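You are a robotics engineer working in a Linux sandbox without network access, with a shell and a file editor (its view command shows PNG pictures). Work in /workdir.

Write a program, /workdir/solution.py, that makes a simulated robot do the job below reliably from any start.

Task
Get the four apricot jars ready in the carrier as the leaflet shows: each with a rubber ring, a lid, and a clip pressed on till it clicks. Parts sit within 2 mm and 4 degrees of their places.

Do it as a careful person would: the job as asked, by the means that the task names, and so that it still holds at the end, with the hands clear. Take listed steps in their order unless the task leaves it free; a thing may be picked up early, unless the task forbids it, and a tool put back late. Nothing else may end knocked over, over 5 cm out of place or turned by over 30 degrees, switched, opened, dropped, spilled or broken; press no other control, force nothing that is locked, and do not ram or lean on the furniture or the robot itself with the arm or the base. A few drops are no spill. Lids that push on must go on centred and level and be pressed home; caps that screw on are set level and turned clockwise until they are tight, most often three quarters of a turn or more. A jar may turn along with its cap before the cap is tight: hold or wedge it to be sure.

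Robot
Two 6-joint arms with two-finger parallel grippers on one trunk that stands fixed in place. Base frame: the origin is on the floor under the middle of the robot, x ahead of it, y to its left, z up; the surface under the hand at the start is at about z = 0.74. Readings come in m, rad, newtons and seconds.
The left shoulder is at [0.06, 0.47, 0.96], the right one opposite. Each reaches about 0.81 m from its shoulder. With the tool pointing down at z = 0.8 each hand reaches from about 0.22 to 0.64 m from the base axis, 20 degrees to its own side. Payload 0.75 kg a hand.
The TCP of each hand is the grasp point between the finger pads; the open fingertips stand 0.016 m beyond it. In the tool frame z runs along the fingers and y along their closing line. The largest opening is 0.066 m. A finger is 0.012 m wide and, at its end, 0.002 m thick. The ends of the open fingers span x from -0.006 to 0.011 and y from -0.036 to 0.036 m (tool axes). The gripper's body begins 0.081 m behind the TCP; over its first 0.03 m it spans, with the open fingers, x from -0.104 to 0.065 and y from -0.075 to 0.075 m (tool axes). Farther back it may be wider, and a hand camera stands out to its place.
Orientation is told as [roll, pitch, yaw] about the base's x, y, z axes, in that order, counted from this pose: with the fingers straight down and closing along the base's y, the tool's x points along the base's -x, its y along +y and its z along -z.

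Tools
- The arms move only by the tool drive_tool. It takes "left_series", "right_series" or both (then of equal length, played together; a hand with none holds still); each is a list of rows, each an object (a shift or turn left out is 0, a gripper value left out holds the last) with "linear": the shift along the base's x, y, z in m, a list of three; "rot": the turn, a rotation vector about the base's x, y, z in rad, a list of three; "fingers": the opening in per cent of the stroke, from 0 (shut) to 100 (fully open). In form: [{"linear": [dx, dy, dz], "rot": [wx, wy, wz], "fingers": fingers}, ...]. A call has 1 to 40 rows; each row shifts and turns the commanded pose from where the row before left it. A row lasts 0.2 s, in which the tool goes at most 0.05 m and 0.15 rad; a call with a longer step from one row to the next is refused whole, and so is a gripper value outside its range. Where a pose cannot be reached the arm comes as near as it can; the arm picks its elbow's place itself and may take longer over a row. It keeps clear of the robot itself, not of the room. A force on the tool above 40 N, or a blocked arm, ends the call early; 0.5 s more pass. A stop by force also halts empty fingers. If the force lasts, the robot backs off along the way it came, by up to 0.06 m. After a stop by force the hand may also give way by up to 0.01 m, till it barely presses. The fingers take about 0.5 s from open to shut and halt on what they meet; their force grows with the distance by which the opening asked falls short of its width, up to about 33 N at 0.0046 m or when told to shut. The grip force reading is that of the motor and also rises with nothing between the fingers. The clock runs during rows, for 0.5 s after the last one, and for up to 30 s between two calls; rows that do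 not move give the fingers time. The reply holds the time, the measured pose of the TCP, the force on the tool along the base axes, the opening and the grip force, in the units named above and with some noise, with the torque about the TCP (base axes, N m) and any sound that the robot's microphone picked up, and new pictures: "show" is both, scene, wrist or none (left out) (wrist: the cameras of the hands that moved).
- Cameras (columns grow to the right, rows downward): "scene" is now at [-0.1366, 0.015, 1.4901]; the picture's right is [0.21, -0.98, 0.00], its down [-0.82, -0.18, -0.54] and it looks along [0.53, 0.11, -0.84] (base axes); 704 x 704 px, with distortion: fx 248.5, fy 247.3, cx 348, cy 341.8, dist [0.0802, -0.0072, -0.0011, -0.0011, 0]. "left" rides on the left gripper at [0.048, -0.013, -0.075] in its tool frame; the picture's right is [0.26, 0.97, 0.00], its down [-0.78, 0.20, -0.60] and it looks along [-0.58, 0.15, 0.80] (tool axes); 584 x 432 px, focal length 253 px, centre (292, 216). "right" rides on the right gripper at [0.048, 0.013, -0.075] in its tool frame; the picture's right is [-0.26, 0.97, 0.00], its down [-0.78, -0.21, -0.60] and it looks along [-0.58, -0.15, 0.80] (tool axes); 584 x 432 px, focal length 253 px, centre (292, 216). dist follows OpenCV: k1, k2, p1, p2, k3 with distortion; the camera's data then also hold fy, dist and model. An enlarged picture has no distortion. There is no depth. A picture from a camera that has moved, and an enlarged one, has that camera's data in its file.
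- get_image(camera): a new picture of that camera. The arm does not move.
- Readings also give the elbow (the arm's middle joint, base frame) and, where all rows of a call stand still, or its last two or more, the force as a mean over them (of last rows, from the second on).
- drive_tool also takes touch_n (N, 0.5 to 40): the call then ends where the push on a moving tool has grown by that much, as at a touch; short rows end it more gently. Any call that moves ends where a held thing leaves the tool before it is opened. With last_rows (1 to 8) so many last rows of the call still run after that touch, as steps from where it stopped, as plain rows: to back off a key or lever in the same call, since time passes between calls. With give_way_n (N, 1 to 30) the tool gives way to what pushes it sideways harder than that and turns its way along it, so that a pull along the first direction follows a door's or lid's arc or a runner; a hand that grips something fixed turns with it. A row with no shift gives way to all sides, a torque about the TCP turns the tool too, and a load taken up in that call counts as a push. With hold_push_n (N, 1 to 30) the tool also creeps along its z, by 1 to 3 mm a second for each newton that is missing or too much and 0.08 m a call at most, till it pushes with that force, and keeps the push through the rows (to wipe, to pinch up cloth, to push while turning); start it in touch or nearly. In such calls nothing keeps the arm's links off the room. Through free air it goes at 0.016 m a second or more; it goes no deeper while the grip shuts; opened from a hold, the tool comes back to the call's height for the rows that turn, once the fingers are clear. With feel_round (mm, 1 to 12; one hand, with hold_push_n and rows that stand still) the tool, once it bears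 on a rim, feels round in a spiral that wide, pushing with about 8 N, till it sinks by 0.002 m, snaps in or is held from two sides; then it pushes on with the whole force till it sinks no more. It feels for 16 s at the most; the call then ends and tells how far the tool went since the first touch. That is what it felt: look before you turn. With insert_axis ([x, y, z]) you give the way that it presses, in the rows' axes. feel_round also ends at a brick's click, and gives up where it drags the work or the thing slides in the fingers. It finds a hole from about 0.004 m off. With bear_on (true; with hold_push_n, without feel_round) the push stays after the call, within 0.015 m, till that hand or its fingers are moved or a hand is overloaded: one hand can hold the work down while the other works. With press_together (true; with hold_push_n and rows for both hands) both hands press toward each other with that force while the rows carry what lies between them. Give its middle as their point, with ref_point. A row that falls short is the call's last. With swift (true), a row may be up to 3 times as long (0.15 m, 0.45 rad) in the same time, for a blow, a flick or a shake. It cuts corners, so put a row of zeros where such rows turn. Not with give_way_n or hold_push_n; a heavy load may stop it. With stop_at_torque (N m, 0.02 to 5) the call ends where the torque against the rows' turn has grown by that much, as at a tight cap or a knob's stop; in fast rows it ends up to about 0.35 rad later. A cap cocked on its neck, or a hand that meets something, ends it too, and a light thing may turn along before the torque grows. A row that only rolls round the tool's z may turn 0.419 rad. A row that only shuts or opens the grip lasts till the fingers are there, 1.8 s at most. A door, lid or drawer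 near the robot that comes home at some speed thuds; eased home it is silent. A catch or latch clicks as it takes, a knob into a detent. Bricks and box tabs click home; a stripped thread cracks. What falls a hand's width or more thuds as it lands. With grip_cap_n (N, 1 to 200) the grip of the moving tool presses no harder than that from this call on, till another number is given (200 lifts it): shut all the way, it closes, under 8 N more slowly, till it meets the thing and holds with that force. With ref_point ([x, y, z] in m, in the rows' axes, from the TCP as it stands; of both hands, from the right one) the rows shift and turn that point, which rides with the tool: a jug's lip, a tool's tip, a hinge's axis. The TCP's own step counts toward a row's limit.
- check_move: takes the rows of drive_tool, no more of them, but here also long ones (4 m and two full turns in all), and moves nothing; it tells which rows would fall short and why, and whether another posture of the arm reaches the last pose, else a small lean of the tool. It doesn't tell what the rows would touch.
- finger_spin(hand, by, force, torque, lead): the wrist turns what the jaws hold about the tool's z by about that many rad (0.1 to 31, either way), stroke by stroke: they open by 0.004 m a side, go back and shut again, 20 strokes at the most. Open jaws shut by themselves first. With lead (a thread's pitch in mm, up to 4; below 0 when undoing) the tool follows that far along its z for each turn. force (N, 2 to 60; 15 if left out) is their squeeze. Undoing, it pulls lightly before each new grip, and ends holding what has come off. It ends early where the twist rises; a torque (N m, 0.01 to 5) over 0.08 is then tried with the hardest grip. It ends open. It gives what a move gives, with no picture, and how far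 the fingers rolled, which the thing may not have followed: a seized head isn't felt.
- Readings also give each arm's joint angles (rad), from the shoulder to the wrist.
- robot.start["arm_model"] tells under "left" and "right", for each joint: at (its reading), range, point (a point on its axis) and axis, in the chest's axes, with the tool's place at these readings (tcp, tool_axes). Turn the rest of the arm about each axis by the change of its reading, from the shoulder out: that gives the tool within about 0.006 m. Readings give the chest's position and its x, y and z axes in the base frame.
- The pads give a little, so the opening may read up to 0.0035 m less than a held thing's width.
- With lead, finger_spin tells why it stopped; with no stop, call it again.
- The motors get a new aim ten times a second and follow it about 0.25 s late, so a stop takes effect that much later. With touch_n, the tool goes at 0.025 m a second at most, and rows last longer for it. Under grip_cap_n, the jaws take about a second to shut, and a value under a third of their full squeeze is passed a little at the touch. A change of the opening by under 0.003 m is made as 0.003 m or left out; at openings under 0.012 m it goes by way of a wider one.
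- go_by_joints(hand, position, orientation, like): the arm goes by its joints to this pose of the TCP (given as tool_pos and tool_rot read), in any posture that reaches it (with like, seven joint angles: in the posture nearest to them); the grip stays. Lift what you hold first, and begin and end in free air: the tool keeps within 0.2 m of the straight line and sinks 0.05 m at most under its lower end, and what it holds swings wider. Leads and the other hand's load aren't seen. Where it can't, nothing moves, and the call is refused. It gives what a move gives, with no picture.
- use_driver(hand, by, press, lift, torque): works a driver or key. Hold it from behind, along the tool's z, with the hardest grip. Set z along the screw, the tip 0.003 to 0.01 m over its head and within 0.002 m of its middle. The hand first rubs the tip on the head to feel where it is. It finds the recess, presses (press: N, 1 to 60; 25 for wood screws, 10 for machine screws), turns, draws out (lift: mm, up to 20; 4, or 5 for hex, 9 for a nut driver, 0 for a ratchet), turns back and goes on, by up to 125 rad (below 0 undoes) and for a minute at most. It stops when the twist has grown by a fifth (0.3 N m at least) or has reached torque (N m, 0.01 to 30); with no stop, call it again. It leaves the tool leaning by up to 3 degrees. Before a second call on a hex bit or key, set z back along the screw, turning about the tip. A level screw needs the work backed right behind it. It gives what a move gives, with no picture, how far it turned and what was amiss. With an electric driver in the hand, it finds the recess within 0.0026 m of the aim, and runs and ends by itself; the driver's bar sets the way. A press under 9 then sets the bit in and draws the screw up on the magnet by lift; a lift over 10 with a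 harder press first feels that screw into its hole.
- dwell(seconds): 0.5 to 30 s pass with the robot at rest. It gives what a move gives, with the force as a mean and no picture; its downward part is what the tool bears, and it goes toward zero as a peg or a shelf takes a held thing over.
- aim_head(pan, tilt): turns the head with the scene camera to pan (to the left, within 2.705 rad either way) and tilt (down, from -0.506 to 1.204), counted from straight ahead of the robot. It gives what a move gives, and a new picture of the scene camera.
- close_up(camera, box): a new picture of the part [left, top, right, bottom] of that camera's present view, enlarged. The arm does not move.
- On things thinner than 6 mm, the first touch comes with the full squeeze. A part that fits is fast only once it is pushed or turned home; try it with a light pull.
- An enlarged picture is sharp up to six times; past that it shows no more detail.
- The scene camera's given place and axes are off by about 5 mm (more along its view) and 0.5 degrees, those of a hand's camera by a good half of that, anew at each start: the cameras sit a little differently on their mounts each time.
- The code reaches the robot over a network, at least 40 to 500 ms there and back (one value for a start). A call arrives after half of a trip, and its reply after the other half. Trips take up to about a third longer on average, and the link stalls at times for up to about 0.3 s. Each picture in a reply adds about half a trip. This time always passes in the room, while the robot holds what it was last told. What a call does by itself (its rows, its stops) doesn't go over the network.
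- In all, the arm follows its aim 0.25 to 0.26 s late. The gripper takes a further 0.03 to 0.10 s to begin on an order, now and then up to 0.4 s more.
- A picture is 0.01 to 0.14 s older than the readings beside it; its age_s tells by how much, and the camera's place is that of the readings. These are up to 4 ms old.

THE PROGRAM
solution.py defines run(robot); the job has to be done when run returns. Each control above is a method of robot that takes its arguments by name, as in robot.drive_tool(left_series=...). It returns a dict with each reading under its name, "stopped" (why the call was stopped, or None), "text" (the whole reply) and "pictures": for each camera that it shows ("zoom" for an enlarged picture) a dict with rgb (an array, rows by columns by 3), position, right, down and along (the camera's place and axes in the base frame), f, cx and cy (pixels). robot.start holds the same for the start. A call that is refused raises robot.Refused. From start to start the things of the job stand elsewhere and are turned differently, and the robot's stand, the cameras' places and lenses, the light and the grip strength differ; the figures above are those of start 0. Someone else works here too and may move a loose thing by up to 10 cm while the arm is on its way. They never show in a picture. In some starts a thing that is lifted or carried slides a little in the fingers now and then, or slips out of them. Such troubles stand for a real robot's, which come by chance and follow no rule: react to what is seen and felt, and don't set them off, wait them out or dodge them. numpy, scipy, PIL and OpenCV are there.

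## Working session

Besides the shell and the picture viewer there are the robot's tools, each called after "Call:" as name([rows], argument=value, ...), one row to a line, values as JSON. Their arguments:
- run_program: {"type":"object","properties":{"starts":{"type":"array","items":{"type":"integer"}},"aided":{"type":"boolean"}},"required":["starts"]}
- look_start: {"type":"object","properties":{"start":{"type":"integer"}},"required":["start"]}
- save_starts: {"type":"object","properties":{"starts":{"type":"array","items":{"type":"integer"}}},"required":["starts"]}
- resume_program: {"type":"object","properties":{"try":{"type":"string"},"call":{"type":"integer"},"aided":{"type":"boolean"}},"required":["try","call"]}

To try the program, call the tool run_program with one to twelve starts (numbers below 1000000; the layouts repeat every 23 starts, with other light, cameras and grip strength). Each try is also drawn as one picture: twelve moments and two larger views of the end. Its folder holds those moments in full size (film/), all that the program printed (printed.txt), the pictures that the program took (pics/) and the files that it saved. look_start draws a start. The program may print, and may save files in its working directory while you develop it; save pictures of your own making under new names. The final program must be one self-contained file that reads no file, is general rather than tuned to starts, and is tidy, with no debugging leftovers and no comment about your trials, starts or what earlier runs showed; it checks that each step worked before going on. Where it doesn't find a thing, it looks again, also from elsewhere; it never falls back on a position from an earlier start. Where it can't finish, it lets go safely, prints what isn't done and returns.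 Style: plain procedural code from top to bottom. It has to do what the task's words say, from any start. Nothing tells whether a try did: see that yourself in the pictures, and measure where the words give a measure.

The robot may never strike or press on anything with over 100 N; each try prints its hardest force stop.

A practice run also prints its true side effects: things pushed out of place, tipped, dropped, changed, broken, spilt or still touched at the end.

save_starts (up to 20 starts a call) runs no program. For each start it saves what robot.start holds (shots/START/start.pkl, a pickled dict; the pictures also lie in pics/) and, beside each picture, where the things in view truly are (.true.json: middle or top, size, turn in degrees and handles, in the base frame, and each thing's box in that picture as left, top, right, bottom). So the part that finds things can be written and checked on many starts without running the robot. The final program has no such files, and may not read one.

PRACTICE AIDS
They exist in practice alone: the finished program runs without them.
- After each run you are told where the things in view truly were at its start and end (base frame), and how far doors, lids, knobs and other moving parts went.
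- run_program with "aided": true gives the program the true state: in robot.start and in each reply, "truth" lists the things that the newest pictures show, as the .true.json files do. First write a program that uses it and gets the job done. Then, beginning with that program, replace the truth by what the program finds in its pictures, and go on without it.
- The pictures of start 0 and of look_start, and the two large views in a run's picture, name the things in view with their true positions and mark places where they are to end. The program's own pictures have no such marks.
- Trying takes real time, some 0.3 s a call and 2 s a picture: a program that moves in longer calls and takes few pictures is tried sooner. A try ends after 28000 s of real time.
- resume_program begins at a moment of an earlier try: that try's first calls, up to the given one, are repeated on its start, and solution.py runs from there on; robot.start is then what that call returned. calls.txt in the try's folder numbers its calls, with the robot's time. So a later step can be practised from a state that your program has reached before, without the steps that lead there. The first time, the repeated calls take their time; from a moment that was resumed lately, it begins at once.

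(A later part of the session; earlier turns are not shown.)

```bash
cd /workdir && cat src/g_travel.py src/h_plan.py
```

```text
# ---------------------------------------------------------------- getting about

def swept_body(arm, opening=None):
    """Points on the hand and on what it holds, in the tool's frame."""
    body = hand_body(arm["opening"] if opening is None else opening)
    if arm["load"] is None:
        return body
    held = KINDS[arm["load"]["kind"]]["body"]
    return np.vstack([body, carry(arm["hold"], held[::1 + len(held) // 250])])


def raised(arm, q, height, pull):
    """The joints for a tool pose that lies higher, and nearer to the shoulder by a share of that."""
    tool = tool_at(arm, q)
    toward = unit((SHOULDER[arm["hand"]] - tool[:3, 3]) * [1, 1, 0])
    return np.clip(joints_for(arm, shift(*height * (Z + pull * toward)) @ tool), JOINT_LOW - 0.02, JOINT_HIGH + 0.02)


def travel(s, arm, goal, opening=None, floor=0.0):
    """Goes to a posture by the lowest way that leaves ample room, or else just enough: up, across and down."""
    relief, body = relief_of(s, arm["load"], floor), swept_body(arm, opening)
    if parked(arm):
        regain_aim(s, arm)

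    def room(start, end):
        q = np.linspace(start, end, int(np.abs(end - start).max() / 0.025) + 2)
        torques = shoulder_torque(arm["hand"], q, burden(arm))
        overloaded = (torques[1:] > SHOULDER_LIMIT + 0.15).any() and end[1] < start[1]
        return clearance(relief, tool_at(arm, q), body) - arm["doubt"] - overloaded

    def rungs(q):
        found = [(0, q, room(q, q)[0])]
        for height, pull in zip(*grid((0.03, 0.06, 0.09, 0.12, 0.16, 0.21), (0.4, 0))):
            up = raised(arm, q, height, pull)
            way = room(q, up)
            if way[:, NEAR].min() > min(way[0, NEAR] - 0.002, 0.008):
                found.append((height, up, way[-1]))
        return found

    ways = [(a + b, up, down, np.minimum(over_start, over_goal))
            for ups in [rungs(arm["q"])] for b, down, over_goal in rungs(goal) for a, up, over_start in ups]
    for margin, spare in ((WIDE, 0.025), (NEAR, 0.012)):
        for _, up, down, ends in sorted(ways, key=lambda way: way[0]):
            if ends[margin] > spare and room(up, down)[:, margin].min() > spare:
                corners = [q for q, end in ((up, arm["q"]), (down, goal)) if q is not end]
                return move(s, arm, [q for q in corners for _ in range(2)] + [goal], fingers=opening)
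    raise Mishap("no clear way for the %s arm" % arm["hand"])


def way_out(tool):
    """The direction along the pads that is nearest to straight up."""
    return unit(Z - tool[2, 1] * tool[:3, 1])


def lifted(tool, height):
    return shift(*np.multiply.outer(way_out(tool), height)) @ tool


def clear_above(s, arm, tool, opening=None):
    """The lowest pose over a tool pose from which the arm can travel."""
    tools = lifted(tool, np.arange(0, 0.2, 0.006))
    room = clearance(relief_of(s, arm["load"]), tools, swept_body(arm, opening))[:, NEAR]
    return tools[(room > 0.014 + arm["doubt"]).argmax()]


def approach(s, arm, tool, opening=None):
    travel(s, arm, joints_for(arm, clear_above(s, arm, tool, opening)), opening)
    glide(s, arm, tool)


def skirt_carrier(s, arm, tool):
    """Takes a load round the carrier, as far as the arm reaches, until the way to a tool pose does not lead across it."""
    start, middle = tool_now(arm), s["carrier"][:3, 3]
    first, last = [np.arctan2(place[1], -place[0]) for pose in (start, tool) for place in [(pose @ arm["hold"])[:3, 3] - middle]]
    round_by = np.sign(last - first) * max(0, abs(last - first) - 45 * DEG)
    count = int(np.ceil(abs(round_by) / (60 * DEG) - 0.15))
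    postures = np.linspace(arm["q"], joints_for(arm, tool), count + 1)[1:]
    for angle, pose in zip(np.linspace(first, first + round_by, count + 1)[1:], tool_at(arm, postures)):
        place = middle + 0.16 * np.array([-np.cos(angle), np.sin(angle), 0]) + (start @ arm["hold"] - s["carrier"])[2, 3] * Z
        q = joints_for(arm, clear_above(s, arm, shift(*place - (pose @ arm["hold"])[:3, 3]) @ pose))
        if posture_costs(q) < 1.5:
            travel(s, arm, q)


def withdraw(s, arm):
    """Lifts the hand straight out from among the things."""
    for _ in range(4):
        tool = clear_above(s, arm, tool_now(arm))
        if apart(tool, tool_now(arm)) < 0.007:
            return
        glide(s, arm, tool)
    raise Mishap("the %s hand does not come free" % arm["hand"])


def haul(s, arm):
    """Drags a load that is too far out to be lifted toward the shoulder, with its near end raised like a sledge's."""
    tool = tool_now(arm)
    if shoulder_torque(arm["hand"], arm["q"], burden(arm)) > SHOULDER_LIMIT:
        inward = unit((SHOULDER[arm["hand"]] - tool[:3, 3]) * [1, 1, 0])
        tools = np.array([nudged(tool, np.r_[far * inward, min(7 * far, 0.2) * np.cross(inward, Z)])
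                          for far in np.arange(0.01, 0.2, 0.01)])
        rise = np.maximum.accumulate(0.003 - clearance(relief_of(s, arm["load"]), tools, swept_body(arm))[:, 0])
        q = joints_for(arm, shift(0, 0, rise) @ tools)
        end = (shoulder_torque(arm["hand"], q, burden(arm)) < SHOULDER_LIMIT - 0.3).argmax()
        if rise[end] > 0.045:
            raise Mishap("there is no room to draw the %s nearer" % arm["load"]["kind"])
        move(s, arm, q[:end + 1], 0.3)
        note("hauled", end + 1, mm(rise[:end + 1]), mm(gap(tool_at(arm, q[end]), tool_now(arm))), last(arm))


def park_joints(hand):
    side = np.sign(SHOULDER[hand][1])
    return solve_joints(hand, leaning([0.26, 0.53 * side, 1.08], 0.3 * side, 0.15))


def parked(arm):
    return np.abs(arm["q"] - park_joints(arm["hand"])).max() < 0.1


def park(s, arm, floor=0.0):
    if not parked(arm):
        withdraw(s, arm)
        travel(s, arm, park_joints(arm["hand"]), floor=floor)


def posture_costs(q):
    """Infinite where a joint is out of range, and high where the arm is stretched or the wrist is awkward."""
    strains = [8 * (q[..., 1] - 1.08), 5 * (0.95 - q[..., 2]), np.abs(q[..., 3]) - 1.2, 2 * (0.6 - q[..., 4]),
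               np.abs(q[..., 5]) - 2.4]
    return np.where(joint_room(q) > 0, (np.maximum(0, strains) ** 2).sum(0), np.inf)


def looking_postures(s, arm, points, distances, spare):
    """Postures in the clear from which the hand's camera sees one of some points, above its fingers.

    Gives their joints, and the direction of sight for each.
    """
    which, swing, tilt, roll, distance = grid(range(len(points)), np.arange(-75, 76, 25) * DEG, np.arange(-15, 76, 15) * DEG,
                                              np.arange(0, 360, 30) * DEG, distances)
    targets = points[which]
    tools = leaning(targets.T, bearing(arm["hand"], targets.T) + swing, tilt, roll)
    gaze = (tools @ arm["mount"])[:, :3, :3] @ unit(np.array([0, -0.4, 1]))
    tools[:, :3, 3] -= gaze * distance[:, None] + tools[:, :3, :3] @ arm["mount"][:3, 3]
    q = joints_for(arm, tools)
    good = np.flatnonzero((joint_room(q) > 0.05) & (gaze[:, 2] < -0.55) & (np.abs(q[:, 3]) < 1.8))
    good = good[clearance(relief_of(s), tools[good], hand_body(STROKE))[:, NEAR] > spare + arm["doubt"]]
    return q[good], gaze[good]


# ---------------------------------------------------------------- calibrating the arms

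def sight_board(s, view, board, reaches):
    """The board's pose in the frame of a hand's camera, with its weights; None if unclear."""
    spread = np.array([0.01] * 3 + [0.1] * 3)
    board, information, share, hits = fit_pose([view], board_shape, board, spread, reaches, s["board"])
    if share < 0.35 or hits < 80:
        return None
    covariance = 3 * np.linalg.inv(information + np.diag(spread ** -2))
    weights = np.linalg.cholesky(np.linalg.inv(covariance + np.diag([0.0002 ** 2] * 3 + [0.0005 ** 2] * 3))).T
    return {"q": view["q"], "board": inv(view["pose"]) @ board, "weights": weights}


def fit_errors(s, arm, sightings):
    """Fits the arm's errors to its sightings of the board; gives each sighting's misfit."""
    q = np.array([sighting["q"] for sighting in sightings])

    def misfits(errors):
        cameras = tool_at(arm, q, errors) @ mount(arm, errors)
        return np.concatenate([sighting["weights"] @ gap(s["board"], camera @ sighting["board"])
                               for sighting, camera in zip(sightings, cameras)])

    for width in (30, 10, 4, 2, 2):
        miss, slope = jacobian(misfits, arm["errors"])
        sizes = np.sqrt((miss.reshape(-1, 6) ** 2).mean(1))
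        weight = np.repeat(1 / (1 + (sizes / max(width, np.median(sizes))) ** 2) ** 2, 6)
        arm["errors"] = arm["errors"] - np.linalg.solve(
            slope.T @ (weight[:, None] * slope) + np.diag(ERROR_SIZES ** -2),
            slope.T @ (weight * miss) + arm["errors"] / ERROR_SIZES ** 2)
    return sizes


def calibrate(s, arm, count):
    """Looks at the board from postures as unlike each other as may be, and fits the arm's errors to what is seen."""
    side = np.sign(SHOULDER[arm["hand"]][1])
    q, gaze = looking_postures(s, arm, carry(s["board"], np.array([[-0.03, side * y, 0] for y in (0, 0.1, 0.2)])), (0.22, 0.28), 0.02)
    q = q[gaze[:, 2] < -0.65]
    scaled, chosen = q * [3, 2, 2, 1.5, 1.5, 0.8], [np.abs(q - np.median(q, axis=0)).sum(1).argmin()]
    while len(chosen) < count:
        chosen.append(np.linalg.norm(scaled[:, None] - scaled[chosen], axis=2).min(1).argmax())
    views, sightings, arm["errors"] = [], [], np.zeros(len(ERROR_SIZES))
    for posture in sorted(q[chosen], key=lambda posture: posture[5]):
        travel(s, arm, posture)
        view = hand_view(s, arm)
        board = search_pose(view, board_shape, s["board"], view["pose"][:3, 3], np.array([0.002] * 3 + [0.055] * 3), (5, 3, 2), 2000, 200)
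        sightings.append(sight_board(s, view, board, (5, 4, 3, 2, 1.5)))
        views.append(dict(view, maps={}))
    for reaches in ((3, 2, 1.5), (1.5, 1.5), None):
        sightings = [sighting for sighting in sightings if sighting]
        if len(sightings) < 5:
            return
        sizes = fit_errors(s, arm, sightings)
        sightings = reaches and [sight_board(s, screened(s, dict(view, pose=tool_at(arm, view["q"]) @ mount(arm))), s["board"], reaches)
                                 for view in views]
    note("calibrated", arm["hand"], len(sizes), np.round(np.sort(sizes)[[len(sizes) // 2, -2, -1]], 1))
    if (sizes < 3).sum() >= 8:
        arm["doubt"] = CALIBRATED


# ---------------------------------------------------------------- choosing grips
#
# A grip is the tool's pose in a part's frame. It comes in as many versions as the part has turns about its
# axis that change nothing. A part that no grip takes from where it lies to its seat goes by way of the table.

PAD = np.array([0.0035, 0, 0.009])
TIP_CORNERS = np.array([[FINGER[0, 1], 0, FINGER[0, 0]], [FINGER[0, 2], 0, FINGER[0, 0]]])
RING_WALL = np.array([0, -(RING_INNER + RING_OUTER) / 2, 0])
NARROW = 0.016
HOP_COST, HAUL_COST = 3.0, 5.0


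def new_grip(tool, width, cost=0.0, seats=True):
    return {"tool": tool, "width": width, "opening": STROKE if width > NARROW else NARROW, "cost": cost, "seats": seats}


def pad_grip(point, azimuth, tilt):
    return leaning(point, azimuth, tilt) @ shift(*-PAD)


def tip_grip(point, tilt, roll=0.0):
    """A grip with the lowest corner of the fingertips at the height of a point, and about over it."""
    tool = leaning(point, 0, tilt, roll)
    corners = carry(tool, TIP_CORNERS)
    low, lead = corners[corners[:, 2].argmin()], 0.6 * min(1, abs(tilt) / (30 * DEG))
    return shift(point[0] - lead * low[0] - (1 - lead) * corners[:, 0].mean(), 0, point[2] - low[2]) @ tool


def clip_grip(point, tilt):
    """A grip with the pads across the clip's length, and with the fingertips short of its far rim."""
    tool, side = pad_grip(point, np.pi / 2, tilt), np.sign(np.sin(tilt))
    beyond = (side * carry(tool, TIP_CORNERS)[:, 1]).max() - CLIP_HALF_WIDTH + 0.0008
    return shift(0, -side * max(0, beyond) * (abs(np.sin(tilt)) > 0.4), 0) @ tool


def facet_grip(facet, side, tilt, short):
    """A pinch on a facet of the clip from one of its rims, with the fingertips drawn back by a length."""
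    along = facet[-1] - facet[1]
    return (shift(*facet.mean(0)) @ spin(1, np.arctan2(along[0], along[2])) @ shift(0, -side * short, 0)
            @ clip_grip(0 * Z, side * tilt))


ALL_ROUND = np.r_[-165:181:15, 38, 52, 128, 142, -38, -52, -128, -142] * DEG
LEANS = np.array([-38, -28, -15, 0, 12, 22, 30, 37, 43, 48, 53]) * DEG
GRIPS = {
    "jar": [new_grip(pad_grip(height * Z, 0, tilt), 2 * JAR_RADIUS, cost)
            for height, cost in ((0.06, 0), (0.045, 0.3), (0.026, 1)) for tilt in ALL_ROUND],
    "ring": [new_grip(tip_grip(RING_WALL - (RING_HALF - 0.0003) * Z, tilt * np.cos(roll), roll), RING_OUTER - RING_INNER)
             for tilt in LEANS for roll in (0, np.pi)]
    + [new_grip(shift(*RING_WALL) @ ON_SIDE @ pad_grip(0 * Z, azimuth, tilt * DEG), 2 * RING_HALF, 2, False)
       for azimuth in (0, np.pi) for tilt in (-40, -20, 0, 20, 40)],
    "lid": [new_grip(tip_grip(0.0025 * Z, tilt), 0.053) for tilt in LEANS]
    + [new_grip(shift(0, 0, LID_HEIGHT) @ UPSIDE_DOWN @ tip_grip(0.0025 * Z, tilt), 2 * LID_BRIM, 2, False)
       for tilt in np.r_[LEANS, 58 * DEG]],
    "clip": [new_grip(clip_grip(-0.006 * Z, tilt), 0.061) for tilt in ALL_ROUND]
    + [new_grip(facet_grip(facet, side, tilt * DEG, short), 0, 2.5 + 200 * short, False)
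       for facet in CLIP_FACETS[[1, 2, 8, 9]] for side in (-1, 1) for tilt in (70, 90, 110) for short in (0, 0.005)],
}
SPINS = {"jar": turns(24), "ring": turns(24), "lid": turns(24), "clip": turns(2)}

# How a part lies when it is put on the table in between. A ring or a lid that is let go at a lean falls flat.
STOPOVER_LIES = {"jar": np.vstack([turns(1), turns(12) @ ON_SIDE]), "ring": turns(1), "lid": turns(1),
                 "clip": np.vstack([turns(18) @ ON_SIDE, turns(3, np.pi) @ UPSIDE_DOWN])}
TOPPLING_LIES = turns(12) @ spin(1, 66 * DEG)


def ring_over(height, forward):
    """A ring over its seat, with its wall at a height over the lip, and its far side dipped."""
    return shift(0, forward, JAR_HEIGHT - FLANGE_TOP + height) @ shift(*RING_WALL) @ spin(0, -8 * DEG) @ shift(*-RING_WALL)


# The poses, counted from its seat, by which each kind of part goes on.
WAYS_ON = {"jar": shift(0, 0, [0.032, 0.008, 0.001]),
           "ring": np.array([ring_over(0.016, 0.002), ring_over(0.008, 0.001), ring_over(0.003, -0.0003)]),
           "lid": shift(0, 0, [0.02, 0.009, 0.001]),
           "clip": shift(0, 0, [0.031, 0.013, 0.002])}


def levelled(kind, pose):
    """A round part's pose, turned about its axis until its x axis is level."""
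    return pose if kind == "clip" or abs(pose[2, 2]) > 0.9999 else pose @ spin(2, np.arctan2(-pose[2, 0], pose[2, 1]))


def tool_costs(arm, relief, tools, opening, weight, overload=np.inf):
    """What speaks against each tool pose: the arm's posture and load, the hand's lean and the want of room."""
    costs = np.full(len(tools), np.inf)
    at = np.flatnonzero((tools[:, 2, 2] < -0.25) & (np.abs(tools[:, 2, 1]) < 0.5))
    if len(at):
        q = joints_for(arm, tools[at])
        excess = shoulder_torque(arm["hand"], q, weight) - SHOULDER_LIMIT
        costs[at] = (posture_costs(q) + (1 + tools[at, 2, 2]) ** 2 * 3 + 8 * tools[at, 2, 1] ** 2
                     + np.where(joint_room(joints_for(arm, shift(0, 0, 0.035) @ tools[at])) > 0, 0, np.inf)
                     + np.where(excess > 0, overload + 3 * excess, 0))
        at = at[np.isfinite(costs[at])]
    if len(at):
        costs[at] += np.where(clearance(relief, tools[at], hand_body(opening)) > -0.0012, 0, [np.inf, 2.5, 0.6, 0]).sum(1)
    return costs


def easiest(s, tools, opening, weight=0.0, costs=0.0):
    """The arm and the tool pose, out of many, against which the least speaks."""
    relief = relief_of(s)
    costs = costs + np.array([tool_costs(s[hand], relief, tools, opening, weight, HAUL_COST) for hand in HANDS])
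    if np.isinf(costs.min()):
        raise Mishap("neither hand reaches there")
    hand, which = np.unravel_index(costs.argmin(), costs.shape)
    return s[HANDS[hand]], tools[which]


def grip_costs(s, relief, kind, pose, way=np.eye(4), overload=np.inf):
    """The cost of each version of each grip for each arm, on a part at a pose."""
    grips, model = GRIPS[kind], KINDS[kind]
    tools = (levelled(kind, pose) @ SPINS[kind] @ way)[None] @ np.array([grip["tool"] for grip in grips])[:, None]
    costs = np.full((len(HANDS), *tools.shape[:2]), np.inf)
    for opening in {grip["opening"] for grip in grips}:
        same = [grip["opening"] == opening for grip in grips]
        for k, hand in enumerate(HANDS):
            some = tool_costs(s[hand], relief, tools[same].reshape(-1, 4, 4), opening, model["weight"], overload)
            costs[k, same] = some.reshape(-1, tools.shape[1])
    overhang = np.linalg.norm((carry(tools, PAD[None]) - carry(pose, model["centre"]))[..., 0, :2], axis=-1)
    return costs + 30 * model["weight"] * overhang + np.array([grip["cost"] for grip in grips])[:, None] / 2


def stopovers(s, relief, kind, lies):
    """Poses on free parts of the table in which a part can be put down."""
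    model, table = KINDS[kind], s["board"][2, 3] + TABLE
    patch = np.multiply.outer((0, 0.025, 0.045), spokes(16))
    spots = [spot for spot in s["spots"] if relief[cells_of(spot + patch)].max() < table + 0.001]
    lies = lies @ shift(*-model["centre"])
    lies = shift(0, 0, -carry(lies, model["body"])[..., 2].min(1)) @ lies
    return [shift(*spot) @ lie for spot in spots[:6] for lie in lies]


def plan_hop(s, things, pocket):
    """The first move of the cheapest way to bring one of some things of a kind to its seat; None if there is no way."""
    kind, relief = things[0]["kind"], relief_of(s, things[0] if len(things) == 1 else None)
    goals = [seat_pose(s, kind, pocket)]
    ends = grip_costs(s, relief, kind, goals[0], WAYS_ON[kind][-1]).min(2)[None]
    ends[..., [not grip["seats"] for grip in GRIPS[kind]]] = np.inf
    starts = np.array([grip_costs(s, relief_of(s, thing), kind, thing["pose"], overload=HAUL_COST) + thing["failed"]
                       for thing in things])
    onward = np.zeros(1)
    if (starts.min(3) + ends).min() > HOP_COST + 1:
        goals += stopovers(s, relief, kind, STOPOVER_LIES[kind])
        if kind in ("ring", "lid") and all(thing["pose"][2, 2] < 0.7 for thing in things):
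            goals += [shift(0, 0, 0.015) @ goal for goal in stopovers(s, relief, kind, TOPPLING_LIES)]
        ends = np.concatenate([ends, *[grip_costs(s, relief, kind, goal).min(2)[None] for goal in goals[1:]]])
        hops = (ends[:, None] + ends[None]).min((2, 3)) + HOP_COST
        onward = np.r_[0, np.full(len(goals) - 1, np.inf)]
        for _ in range(3):
            onward = np.minimum(onward, (hops + onward).min(1))
    totals = starts.min(3)[:, None] + ends + onward[:, None, None]
    thing, goal, hand, grip = np.unravel_index(totals.argmin(), totals.shape)
    if np.isinf(totals.min()):
        return None
    version = starts[thing, hand, grip].argmin()
    tool = levelled(kind, things[thing]["pose"]) @ SPINS[kind][version] @ GRIPS[kind][grip]["tool"]
    return {"thing": things[thing], "arm": s[HANDS[hand]], "grip": GRIPS[kind][grip], "tool": tool, "goal": goals[goal],
            "pocket": pocket if goal == 0 else None, "choice": (hand, grip, version), "cost": totals.min()}


def plan_pinch(s, pocket, parts):
    """A grip on a jar's flange that pushes its ring and its lid, which are just as wide, flush with it.

    The fingers keep off a clip's legs. Among equal grips, each try takes another one.
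    """
    jar = seated(s, "jar", pocket)
    offsets = np.array([carry(part["pose"], 0.012 * Z)[0] - centre_of(jar) for part in parts]) * [1, 1, 0]
    pinches = np.array([tip_grip((FLANGE_TOP - 0.006) * Z, tilt) for tilt in LEANS])
    tools = (shift(*jar["pose"][:3, 3] + offsets[-1] / 3) @ SPINS["jar"][:, None] @ pinches).reshape(-1, 4, 4)
    costs = np.abs(np.cross(tools[:, None, :3, 1], offsets)[..., 2]).max(1) / 0.0004
    costs += s["chance"].random(len(SPINS["jar"])).repeat(len(pinches))
    if parts[-1]["kind"] == "clip":
        costs[np.abs(tools[:, :3, 1] @ parts[-1]["pose"][:3, 0]) > np.cos(41 * DEG)] = np.inf
    arm, tool = easiest(s, tools, STROKE, KINDS["jar"]["weight"], costs)
    return {"thing": jar, "arm": arm, "grip": new_grip(inv(jar["pose"]) @ tool, 2 * FLANGE_RADIUS), "tool": tool,
            "goal": jar["pose"], "choice": None}
```

```bash
cd /workdir && sed -n 1,330p src/i_work.py
```

```text
# ---------------------------------------------------------------- measuring from close by

# How far a held part may be from its planned hold, along and about the tool's axes (in mm and mrad): for the
# search, and for the fit, where the edges weigh more than they are worth. A ring swings about its pinched wall.
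STIFF_SEARCH = (1.5, 0.8, 1.5, 10, 20, 10)
GIVES = {"jar": (STIFF_SEARCH, (0.5, 0.3, 0.3, 3, 6, 3)), "ring": ((1, 1, 1, 80, 80, 80), (0.3, 0.3, 0.1, 100, 100, 100)),
         "lid": (STIFF_SEARCH, (3, 1, 3, 20, 40, 20)), "clip": (STIFF_SEARCH, (3, 1, 3, 20, 40, 20))}


def look_at(s, arm, point, size, subject=None, then=None, elsewhere=False):
    """A close view from a hand's camera of what lies within a distance of a point."""
    q, gaze = looking_postures(s, arm, point[None], 0.075 + 2 * size + np.array([0, 0.04, 0.09]), 0.01)
    if not len(q):
        raise Mishap("the %s arm cannot look there" % arm["hand"])
    eyes = (tool_at(arm, q) @ mount(arm))[:, :3, 3]
    marks = point + 0.6 * min(size, 0.04) * spokes(6)
    rays = marks[:, None] + np.linspace(0.2, 1, 14)[:, None] * (eyes[:, None, None] - marks[:, None])
    blocked = (rays[..., 2] < relief_of(s, subject)[cells_of(rays)][..., 0]).any(2).mean(1)
    costs = (posture_costs(q) + 8 * blocked + 25 * (gaze[:, 2] + 0.87) ** 2 + 10 * np.linalg.norm(eyes - point, axis=1)
             + 0.15 * np.abs(q - (arm["q"] if then is None else then)).sum(1))
    if elsewhere:
        costs += 10 * (gaze @ unit(point - (tool_now(arm) @ mount(arm))[:3, 3]) > np.cos(25 * DEG))
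    travel(s, arm, q[costs.argmin()], STROKE)
    return hand_view(s, arm, around(point, size + 0.012))


def measured(view, kind, guesses, slack):
    """The pose near one of some guesses that suits a view best, and its merit.

    A round part that seems to lie nearly level is taken as level, unless that suits the view less well.
    """
    pose = max((refined(view, kind, guess, slack) for guess in guesses), key=lambda pose: merit(view, kind, pose))
    best, axis = merit(view, kind, pose), pose[:3, 2]
    true_axis = unit(axis * ([0, 0, 1] if abs(axis[2]) > 0.7 else [1, 1, 0]))
    if kind != "clip" and axis @ true_axis > np.cos(6 * DEG):
        level = nudged(pose, np.r_[0, 0, 0, np.cross(axis, true_axis)])
        level = fit_pose([view], KINDS[kind]["shape"], level, [0.003] * 3 + [1e-4, 1e-4, 0.05], (5, 3, 2, 1.5, 1.5))[0]
        if merit(view, kind, level) > best - 0.04:
            return level, max(best, merit(view, kind, level))
    return pose, best


def close_look(s, arm, thing, then=None):
    """Measures a thing from close by, trying other ways for it to lie as well; False if two views do not show it."""
    kind, centre = thing["kind"], centre_of(thing)
    for elsewhere in (False, True):
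        view = screened(s, look_at(s, arm, centre, KINDS[kind]["size"] + 0.004, thing, then, elsewhere), thing)
        pose, quality = measured(view, kind, [thing["pose"]], 1)
        if thing["pocket"] is None or quality < KINDS[kind]["least merit"]:
            cell = max(2, round(0.0013 * pixels_per_metre(view, centre)))
            others = sweep(view, kind, body_of(thing)[:, 2].min(), around(centre, 0.014), cell, thing["fallen"])
            others = [other for other in others if overlap(thing, {"kind": kind, "pose": other})]
            pose, quality = measured(view, kind, [pose, thing["pose"]] + others[:6], 1.5)
        note("see", kind, "%.2f" % quality, "moved", mm(centre_of(dict(thing, pose=pose)) - centre), vs(s, dict(thing, pose=pose)), shot(view, kind, pose))
        if quality > 0.45:
            thing["pose"] = pose
            return True
    return False


def still_there(s, arm, thing):
    """Measures a thing once more from the hand over it. It is taken to lie as before, unless the view says otherwise."""
    kind = thing["kind"]
    view = screened(s, hand_view(s, arm, around(centre_of(thing), KINDS[kind]["size"] + 0.004)), thing)
    kept, (turned, quality) = refined(view, kind, thing["pose"], 0.8, 0.01), measured(view, kind, [thing["pose"]], 1)
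    pose = turned if quality > max(0.55, merit(view, kind, kept) + 0.07) else kept
    note("hover", kind, "%.2f/%.2f" % (merit(view, kind, kept), quality), "moved", mm(centre_of(dict(thing, pose=pose)) - centre_of(thing)), vs(s, dict(thing, pose=pose)), shot(view, kind, pose))
    if merit(view, kind, pose) < 0.34:
        return False
    thing["pose"] = pose
    return True


def fit_held(view, kind, hold):
    """The hold that suits a view best, if the part has only moved between the pads as its kind does in a firm grip."""
    model, (search, give) = KINDS[kind], np.array(GIVES[kind]) / 1000
    view, pivot = dict(view, pose=inv(view["tool"]) @ view["pose"]), carry(inv(hold), PAD)[0]
    centre, start = carry(hold, model["centre"])[0], hold @ shift(*pivot)
    view, cell = cropped(view, centre, model["size"] + 0.014), max(2, round(0.0013 * pixels_per_metre(view, centre)))

    def shape(eye):
        return model["shape"](eye + pivot) - np.r_[pivot, np.zeros(8)]

    found = search_pose(view, shape, start, PAD, search, sorted({cell, (cell + 1) // 2, 2, 1})[::-1])
    return fit_pose([view], shape, found, give, (3, 2, 2, 1.5, 1.5), start)[0] @ shift(*-pivot)


def measure_hold(s, arm, view):
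    """Measures how the hand holds its load, which may have slid; False if the view does not show it."""
    kind, guess = arm["load"]["kind"], view["tool"] @ arm["hold"]
    kept = view["tool"] @ fit_held(view, kind, arm["hold"])
    slid = max((refined(view, kind, guess, slack) for slack in (0.7, 2, 4)), key=lambda pose: merit(view, kind, pose))
    pose = slid if merit(view, kind, slid) > merit(view, kind, kept) + 0.13 else kept
    note("hold", kind, "%.2f/%.2f" % (merit(view, kind, kept), merit(view, kind, slid)), mm(gap(arm["hold"], inv(view["tool"]) @ pose)), vs(s, dict(arm["load"], pose=pose)), shot(view, kind, pose))
    if merit(view, kind, pose) < 0.33:
        return False
    arm["hold"], arm["load"]["pose"] = inv(view["tool"]) @ pose, pose
    return True


def seat_offset(s, view, kind, pocket):
    """How far a close view shows the part that is to bear a new one from where it is known to be."""
    base = seated(s, KINDS[kind]["bases"][-1], pocket)
    pose, _, share, hits = fit_seated(screened(s, view, base), base["kind"], base["pose"])
    note("base", base["kind"], "%.2f" % share, hits, mm(pose[:3, 3] - base["pose"][:3, 3]), vs(s, dict(base, pose=pose)), shot(view, "base " + base["kind"], pose))
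    if kind == "clip" and hits >= 20 and share < 0.55 - 0.08 * s["tries"][kind, pocket]:
        raise Mishap("the lid is not seen under the clip")
    return (pose - base["pose"])[:3, 3] * (hits >= 30 and share > 0.45)


def look_under_clip(s, arm, pocket):
    """Measures how the lid and the ring lie under a clip that has clicked, and so is centred on the jar."""
    jar, ring, lid, clip = stack_on(s, pocket)
    view = screened(s, look_at(s, arm, centre_of(clip), KINDS["clip"]["size"] + 0.004, clip), jar)
    seen = fit_seated(view, "clip", clip["pose"])[0]
    seen, _, clip_share, _ = fit_pose([view], clip_shape, seen, [0.002] * 3 + [1e-4, 1e-4, 0.04], (3, 2, 1.5, 1.5))
    note("under clip", "%.2f" % clip_share, mm(seen[:3, 3] - clip["pose"][:3, 3]), shot(view, "clip", seen))
    view = hiding(view, [carry(seen, facet) for facet in CLIP_FACETS], 0.0005)
    for part in (lid, ring):
        flush = shift(*seen[:3, 3] + (KINDS[part["kind"]]["seat"] - KINDS["clip"]["seat"]) * Z)
        pose, _, share, hits = fit_seated(view, part["kind"], flush)
        if min(share, clip_share) > 0.4 and hits >= 10:
            part["pose"] = shift(*jar["pose"][:3, 3] + KINDS[part["kind"]]["seat"] * Z) @ inv(flush) @ pose
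        note("under", part["kind"], "%.2f" % share, hits, mm((pose - flush)[:2, 3]), "TRUE", true_seat(s, part["kind"], pocket).split(" tilt")[0], "jar", true_seat(s, "jar", pocket).split(" tilt")[0], shot(view, part["kind"], pose))
        view = hiding(view, [carry(pose, KINDS[part["kind"]]["body"][::3])], 0)


def search_around(s, kind):
    """Looks over the table and between the jars with the hands' cameras until a missing part of a kind is found."""
    x, y = grid((-0.2, -0.07, 0.06, 0.19), np.arange(-0.4, 0.5, 0.16))
    points = np.vstack([carry(s["board"], np.c_[x, y, 0 * x]), carry(s["carrier"], 0.04 * spokes(4) + 0.03 * Z)])
    for point in sorted(points, key=lambda point: np.linalg.norm(point - s["last seen"])):
        arm = s["left" if point[1] > 0 else "right"]
        use_only(s, arm)
        view = look_at(s, arm, point, 0.11)
        view = hiding(view, [carry(s["leaflet"], LEAFLET_CORNERS)]
                      + [body_of(thing)[::9] for thing in s["things"] if thing["kind"] != "jar" or kind == "jar"])
        known = len(s["things"])
        discover(s, view, kind, around(point, 0.13), 3, True)
        if len(s["things"]) > known:
            return


def use_only(s, arm):
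    for hand in HANDS:
        if s[hand] is not arm:
            park(s, s[hand])


# ---------------------------------------------------------------- taking and setting down

CAUGHT = 0.0035


def gripping(arm):
    """Whether the opening fits the load. A clip's leg is too thin to tell."""
    return -0.0045 < arm["opening"] - arm["grip"]["width"] < 0.004


def hover_over(plan):
    """The planned tool pose, lifted until the fingertips are just above the thing."""
    tips = carry(plan["tool"], hand_body(plan["grip"]["opening"])[:16])
    return lifted(plan["tool"], body_of(plan["thing"])[:, 2].max() + 0.005 - tips[:, 2].min())


def grasp(s, plan):
    """Comes down around a thing and shuts the fingers on it."""
    arm, thing, grip = plan["arm"], plan["thing"], plan["grip"]
    model, hold = KINDS[thing["kind"]], inv(grip["tool"])
    depth = 0.0005 if thing["kind"] == "ring" else 0
    if not (land(s, arm, hover_over(plan), PAD, 0.001, 0.002) and land(s, arm, lifted(plan["tool"], -depth), PAD, 0.0008, 0.0011)):
        raise Mishap("the fingers do not come down around the " + thing["kind"])
    set_fingers(s, arm, 0)
    note("shut", last(arm), mm(gap(plan["tool"], tool_now(arm))))
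    arm.update(load=thing, hold=hold, origin=thing["pose"], grip=grip, goal=plan["goal"],
               push=-model["weight"], push_at=carry(hold, model["centre"])[0])
    if not gripping(arm):
        let_go(s, arm)
        raise Mishap("the fingers missed the " + thing["kind"])


def let_go(s, arm):
    relax(s, arm)
    set_fingers(s, arm, arm["grip"]["opening"])
    arm["load"] = None
    withdraw(s, arm)


def reach_for(s, plan):
    """Brings the open hand over a thing. Should the plan fail, the next one is to take a different grip."""
    if plan["choice"]:
        hand, grip, version = plan["choice"]
        plan["thing"]["failed"][hand, grip] += 1
        plan["thing"]["failed"][hand, :, version] += 1
    use_only(s, plan["arm"])
    approach(s, plan["arm"], hover_over(plan), plan["grip"]["opening"])


def pick(s, plan):
    """Makes sure that a thing is still there, takes it with the planned grip and lifts it clear."""
    arm, thing = plan["arm"], plan["thing"]
    relative = inv(thing["pose"]) @ plan["tool"]
    reach_for(s, plan)
    if not still_there(s, arm, thing):
        raise Mishap("the %s is no longer there" % thing["kind"])
    if apart(plan["tool"], thing["pose"] @ relative) > 0.006:
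        raise Mishap("the %s has moved" % thing["kind"])
    grasp(s, dict(plan, tool=thing["pose"] @ relative))
    haul(s, arm)
    withdraw(s, arm)


def way_down(arm, relief, goal, pocket):
    """The best poses by which the load can come to a goal, and what speaks against them."""
    kind = arm["load"]["kind"]
    versions = (levelled(kind, goal) @ SPINS[kind])[:, None]
    ways = shift(0, 0, [0.02, 0.008, 0.001]) @ versions if pocket is None else versions @ WAYS_ON[kind]
    costs = tool_costs(arm, relief, shift(0, 0, 0.002) @ ways[:, -1] @ inv(arm["hold"]), arm["grip"]["opening"], burden(arm))
    return ways[costs.argmin()], costs.min()


def line_up(s, arm, goal, pocket):
    """Carries the load over its goal, measures both there, and gives the tool's poses on the way down."""
    thing, relief = arm["load"], relief_of(s, arm["load"])
    model, on_jar = KINDS[thing["kind"]], pocket is not None and thing["kind"] != "jar"
    for _ in range(3):
        way, cost = way_down(arm, relief, goal, pocket)
        if np.isinf(cost):
            raise Mishap("the %s cannot be set down there as it is held" % thing["kind"])
        if thing["kind"] != "jar":
            skirt_carrier(s, arm, way[0] @ inv(arm["hold"]))
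        approach(s, arm, way[0] @ inv(arm["hold"]))
        points = [around(carry(way[0], model["centre"])[0], model["size"] + 0.004)] + [around(goal[:3, 3], 0.038)] * on_jar
        hold, view = arm["hold"], hand_view(s, arm, np.vstack(points))
        if not (gripping(arm) and (measure_hold(s, arm, view) or not arm["grip"]["seats"])):
            raise Mishap("the %s is not seen in the hand" % thing["kind"])
        if apart(hold, arm["hold"]) < 0.006:
            break
    if on_jar:
        view = hiding(view, [body_of(thing)[::9]] * (thing["kind"] != "ring"))
        way = shift(*seat_offset(s, view, thing["kind"], pocket)) @ way
    tools = way @ inv(arm["hold"])
    tools[-1, 2, 3] += np.clip(0.001 - clearance(relief, tools[-1:], hand_body(arm["grip"]["opening"]))[0, 0], 0, 0.004)
    return tools


def put_on_record(thing, pose, pocket):
    thing.update({"pose": pose, "pocket": pocket, "least merit": KINDS[thing["kind"]]["least merit"]})


def deliver(s, arm, goal, pocket):
    """Sets the load down at a goal: its seat in a pocket, or a place on the table."""
    thing, tools = arm["load"], line_up(s, arm, goal, pocket)
    snaps = pocket is not None and thing["kind"] == "clip"
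    steps = tools[:-1] if snaps else tools
    for count, tool in enumerate(steps, 1):
        across, upright = (0.0005, 0.001) if count == len(steps) and pocket is not None else (0.001, 0.002)
        if not land(s, arm, tool, arm["hold"][:3, 3], across, upright):
            raise Mishap("the %s does not go into its place" % thing["kind"])
    note("at goal", mm(carry(tool_now(arm), arm["hold"][:3, 3])[0] - carry(tool, arm["hold"][:3, 3])[0]), last(arm))
    if snaps:
        thing["clicked"] = snap_on(s, arm, *tools[-2:])
    put_on_record(thing, goal.copy(), pocket)
    let_go(s, arm)


def press_home(s, arm, tool, point, most):
    """Presses down with a point of the tool's frame, harder and harder, until a clip clicks.

    Gives how far over its place the point has stayed; the press is given up at once if that is far.
    """
    arm["push_at"], s["heard"] = point, ""
    glide(s, arm, tool)
    for force in range(2, most + 1, 3):
        arm["push"] = force
        try:
            drive(s, arm, aims_for(arm, [joints_for(arm, shift(0, 0, -0.003) @ tool)]), 0.2)
        except Mishap:
            break
        note("press", force, mm(carry(tool_now(arm), point)[0] - carry(tool, point)[0]), last(arm), quiet="snap" not in s["heard"] and 2 < force < most - 2)
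        if "snap" in s["heard"] or (carry(tool_now(arm), point) - carry(tool, point))[0, 2] > CAUGHT:
            break
    height = (carry(tool_now(arm), point) - carry(tool, point))[0, 2]
    relax(s, arm)
    return height


def snap_on(s, arm, over, down):
    """Presses the held clip onto its jar; True if it clicks. Where a hook catches on the lid, it goes a little aside."""
    point, along = arm["hold"][:3, 3], (down @ arm["hold"])[:3, 0]
    for aside in (0, 0.0009, -0.0009, 0.0018, -0.0018):
        if aside and not land(s, arm, shift(*aside * along) @ over, point, 0.0005, 0.0015):
            break
        if press_home(s, arm, shift(*aside * along) @ down, point, 23) < CAUGHT or "snap" in s["heard"]:
            return "snap" in s["heard"]
    raise Mishap("the clip does not pass over the lid")


def press_again(s, clip):
    """Presses a clip that is on its jar, but has not clicked, with the tips of the shut fingers in its valley."""
    versions = clip["pose"] @ spin(2, np.array([70, 80, 90, 100, 110, 250, 260, 270, 280, 290]) * DEG)
    tools = versions[:, None] @ np.array([tip_grip(0.002 * Z, tilt) for tilt in LEANS])
    arm, tool = easiest(s, tools.reshape(-1, 4, 4), 0)
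    tip = carry(inv(tool), clip["pose"][:3, 3] + 0.002 * Z)[0]
    approach(s, arm, lifted(tool, 0.014), 0)
    if land(s, arm, lifted(tool, 0.005), tip, 0.0007, 0.0015):
        press_home(s, arm, tool, tip, 44)
        clip["clicked"] = "snap" in s["heard"]
    withdraw(s, arm)
    return arm


def recentre(s, pocket, parts, twist=0.0):
    """Pinches a jar and the parts on it flush, shifts them to the middle of their pocket and turns them back by an angle.

    Gives the arm that did it.
    """
    plan = plan_pinch(s, pocket, parts)
    arm, jar, middle = plan["arm"], plan["thing"], seat_pose(s, "jar", pocket)[:3, 3]
    reach_for(s, plan)
    grasp(s, plan)
    tool = tool_now(arm)
    for part in stack_on(s, pocket):
        part["pose"] = shift(*-tool[:2, 1] * carry(inv(tool), centre_of(part))[0, 1]) @ part["pose"]
    base = jar["pose"][:3, 3]
    goal = shift(*middle + 0.001 * Z) @ spin(2, -twist) @ shift(*-base) @ tool
    note("recentre", parts[-1]["kind"], pocket, mm(middle - base), "twist %.1f" % (twist / DEG), arm["hand"], "tilt %.0f" % (np.arccos(-tool[2, 2]) / DEG), "closing", np.round(tool[:2, 1], 2), last(arm))
    try:
```

```bash
cd /workdir && sed -n 330,600p src/i_work.py
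```

```text
    try:
        land(s, arm, goal, carry(inv(tool), base)[0], 0.0004, 0.0012)
        shift_stack(s, pocket, middle - base)
    finally:
        let_go(s, arm)
    return arm


def put_back(s, arm):
    """Sets the load down where it came from or, where it is held too differently for that, on the table."""
    thing, relief = arm["load"], relief_of(s, arm["load"])
    arm["push"] = -burden(arm)
    haul(s, arm)
    withdraw(s, arm)
    way, cost = way_down(arm, relief, arm["origin"], None)
    if np.isinf(cost):
        held = tool_now(arm) @ arm["hold"]
        lies = np.vstack([STOPOVER_LIES[thing["kind"]], turns(12) @ shift(*-held[:3, 3]) @ held])
        goals = stopovers(s, relief, thing["kind"], lies)
        way, cost = min([(way, cost)] + [way_down(arm, relief, goal, None) for goal in goals], key=lambda pair: pair[1])
    tools = way @ inv(arm["hold"])
    approach(s, arm, tools[0])
    glide(s, arm, tools[-1])
    thing["pose"] = way[-1]
    let_go(s, arm)


def recover(s):
    """Empties the hands after a mishap, and parks them by a high way, since things may have moved.

    A part that was lost over its goal is first looked for there.
    """
    for arm in (s[hand] for hand in HANDS if s[hand]["load"] is not None):
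        set_fingers(s, arm, 0)
        if gripping(arm):
            put_back(s, arm)
        else:
            s["last seen"], arm["load"]["pose"] = tool_now(arm)[:3, 3], arm["goal"]
            if np.hypot(*(s["last seen"] - centre_of(arm["load"]))[:2]) > 0.05:
                forget(s, arm["load"])
            arm.update(load=None, push=0.0)
    for hand in HANDS:
        s[hand]["trim"] = np.zeros(6)
        park(s, s[hand], s["board"][2, 3] + 0.115)


# ---------------------------------------------------------------- the job

MOST_STEPS, MOST_TRIES = 160, 16


def nearer_arm(s, thing):
    return s["left" if centre_of(thing)[1] > 0 else "right"]


def loose_parts(s, kind):
    return [thing for thing in of_kind(s, kind) if thing["pocket"] is None]


def next_part(s, kind, pocket):
    """The handiest loose part of a kind, measured from close by. One that lies over the pocket comes first."""
    if not loose_parts(s, kind):
        s["mirages"] = []
        s["tries"][kind, pocket] += MOST_TRIES // 4
        search_around(s, kind)
    loose = loose_parts(s, kind)
    if not loose:
        raise Mishap("no %s is found" % kind)
    loose = [thing for thing in loose if over_pocket(s, thing, pocket)] or loose
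    plan = plan_hop(s, loose, pocket)
    thing = plan["thing"] if plan else loose[s["tries"][kind, pocket] % len(loose)]
    arm = plan["arm"] if plan else nearer_arm(s, thing)
    use_only(s, arm)
    s["last seen"] = centre_of(thing)
    if not close_look(s, arm, thing, plan and joints_for(arm, plan["tool"])):
        forget(s, thing)
        s["mirages"].append(thing)
        raise Mishap("the %s is not where it seemed to be" % kind)
    return thing


def off_seat(s, thing, pocket):
    """How far a part is from its seat sideways and in height, how much it tilts, and how much a clip is turned."""
    miss = inv(seat_pose(s, thing["kind"], pocket)) @ thing["pose"]
    twist = np.arctan(miss[1, 0] / miss[0, 0]) if thing["kind"] == "clip" else 0.0
    return np.hypot(*miss[:2, 3]), abs(miss[2, 3]), np.arccos(np.clip(miss[2, 2], -1, 1)), twist


def spread_of(s, pocket):
    """How far the parts in a pocket are, at the worst, from its middle or from their jar's."""
    places = np.array([part["pose"][:2, 3] for part in stack_on(s, pocket)])
    return np.linalg.norm(np.vstack([places - places[0], places - seat_pose(s, "jar", pocket)[:2, 3]]), axis=1).max()


def sits(s, thing, pocket):
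    return (np.array(off_seat(s, thing, pocket)[:3]) < [0.005, 0.003, 4.5 * DEG]).all()


def lies_askew(s, thing, pocket):
    """Whether a ring or a lid is so near its seat that a pinch can bring it there."""
    return thing["kind"] in ("ring", "lid") and (np.array(off_seat(s, thing, pocket)[:3]) < [0.01, 0.013, 25 * DEG]).all()


def inspect(s, arm, thing):
    """Makes sure from close by that a part sits on its seat."""
    kind = thing["kind"]
    if not (close_look(s, arm, thing) or thing["clicked"]):
        forget(s, thing)
        raise Mishap("the %s is not where it was put" % kind)
    note("inspect", kind, mm(off_seat(s, thing, thing["pocket"])[:2]), "%.1f" % (off_seat(s, thing, thing["pocket"])[2] / DEG), "TRUE", true_seat(s, kind, thing["pocket"]))
    if not (thing["clicked"] or sits(s, thing, thing["pocket"])):
        thing["pocket"] = None
        raise Mishap("the %s does not sit right" % kind)


def bring(s, kind, pocket):
    """Brings a part of a kind to its seat in a pocket, or to a place on the table on the way there."""
    thing = next_part(s, kind, pocket)
    if kind != "clip" and sits(s, thing, pocket):
        return put_on_record(thing, thing["pose"], pocket)
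    if lies_askew(s, thing, pocket) and s["tries"][kind, pocket] % 4:
        arm = recentre(s, pocket, [thing])
        put_on_record(thing, seat_pose(s, kind, pocket), pocket)
    else:
        plan = plan_hop(s, [thing], pocket)
        if plan is None:
            raise Mishap("no grip reaches the " + kind)
        arm = plan["arm"]
        note("PLAN", kind, pocket, where(s, thing), arm["hand"], *plan["choice"][1:], "tilt %.0f cost %.1f" % (np.arccos(-plan["tool"][2, 2]) / DEG, plan["cost"]), "seat" if plan["pocket"] is not None else where(s, dict(thing, pose=plan["goal"])))
        pick(s, plan)
        deliver(s, arm, plan["goal"], plan["pocket"])
        thing["failed"] *= 0
    if thing["clicked"]:
        look_under_clip(s, arm, pocket)
    elif thing["pocket"] is not None:
        inspect(s, arm, thing)


def mend(s, pocket):
    """Sets right what the last survey showed to be amiss in a pocket; False if there is nothing.

    The limits are tight at first, and widen with each try, so that a part is not moved to and fro for ever.
    """
    top = stack_on(s, pocket)[-1]
    kind, (across, _, _, twist) = top["kind"], off_seat(s, top, pocket)
    mends = s["mends"][kind, pocket]
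    allowed = (0.001 if kind == "clip" else 0.0017) + 0.00007 * mends
    if mends >= MOST_TRIES:
        return False
    s["mends"][kind, pocket] += 1
    if top["merit"] <= top["least merit"]:
        inspect(s, nearer_arm(s, top), top)
        top["least merit"] = min(KINDS[kind]["least merit"], 0.85 * top["merit"])
    elif kind == "clip" and not top["clicked"] and across < 0.0018 and mends % 3 < 2:
        arm = press_again(s, top)
        if top["clicked"]:
            look_under_clip(s, arm, pocket)
    elif kind == "clip" and not top["clicked"]:
        top["pocket"] = None
        bring(s, kind, pocket)
    elif spread_of(s, pocket) > allowed or abs(twist) > (2.2 + 0.1 * mends) * DEG:
        arm = recentre(s, pocket, stack_on(s, pocket), twist)
        if top["clicked"]:
            look_under_clip(s, arm, pocket)
    else:
        s["mends"][kind, pocket] = mends
        return False
    return True


def take_step(s):
    """Looks at how things stand and does what comes next: jars, rings, lids, clips. False if nothing is left to do."""
    use_only(s, None)
    survey(s)
    for hand in HANDS:
        if s[hand]["doubt"] > CALIBRATED:
            s["tries"][hand] += 1
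            calibrate(s, s[hand], 10 + 4 * s["tries"][hand])
            return s[hand]["doubt"] == CALIBRATED or s["tries"][hand] < 5
    if any(mend(s, pocket) for pocket in open_stacks(s)):
        return True
    for layer, kind in enumerate(KINDS):
        for pocket in range(len(POCKETS)):
            if len(stack_on(s, pocket)) == layer and s["tries"][kind, pocket] < MOST_TRIES:
                s["tries"][kind, pocket] += 1
                bring(s, kind, pocket)
                return True
    return False


def work(s):
    """Takes step after step. After a mishap the hands are emptied first; if even that fails time after time, it ends."""
    setbacks = 0
    for _ in range(MOST_STEPS):
        try:
            if setbacks:
                recover(s)
                setbacks = 0
            note(snapshot(s), quiet=True)
            if not take_step(s):
                return
        except Mishap as mishap:
            print("Setback:", mishap)
            setbacks += 1
            if setbacks > 6:
                return


def abandon(s, arm):
    """Lowers the load until it touches something, lets it go there and lifts the hand."""
    series = arm["hand"] + "_series"
    command(s, "drive_tool", touch_n=8, **{series: [{"linear": [0, 0, -0.01]}] * 30})
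    set_fingers(s, arm, arm["grip"]["opening"])
    command(s, "drive_tool", **{series: [{"linear": [0, 0, 0.02]}] * 6})


def shortcomings(s):
    found = []
    for pocket, name in enumerate(POCKET_NAMES):
        for kind in KINDS:
            part = seated(s, kind, pocket)
            if part is None:
                found.append("the %s pocket has no %s" % (name, kind))
            elif kind == "clip" and not part["clicked"]:
                found.append("the %s clip has not clicked" % name)
            elif kind == "clip" and (spread_of(s, pocket) > 0.002 or abs(off_seat(s, part, pocket)[3]) > 4 * DEG):
                found.append("the parts in the %s pocket are off their places" % name)
    return found


def run(robot):
    start = robot.start
    s = {"robot": robot, "heard": "", "things": [], "mirages": [], "tries": Counter(), "mends": Counter(),
         "chance": np.random.default_rng(0),
         "scene": new_view(start["pictures"]["scene"], stated_pose(start["pictures"]["scene"]))}
    s.update({hand: new_arm(start, hand) for hand in HANDS})
    take_readings(s, start)
    try:
        for hand in HANDS:
            regain_aim(s, s[hand])
            move(s, s[hand], [park_joints(hand)])
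        find_board(s)
        work(s)
        for hand in HANDS:
            if s[hand]["load"] is not None:
                abandon(s, s[hand])
    except Mishap as mishap:
        print("Stopped:", mishap)
    left = shortcomings(s)
    print("Not done: " + "; ".join(left) if left else "All four jars are ready in the carrier.")
```

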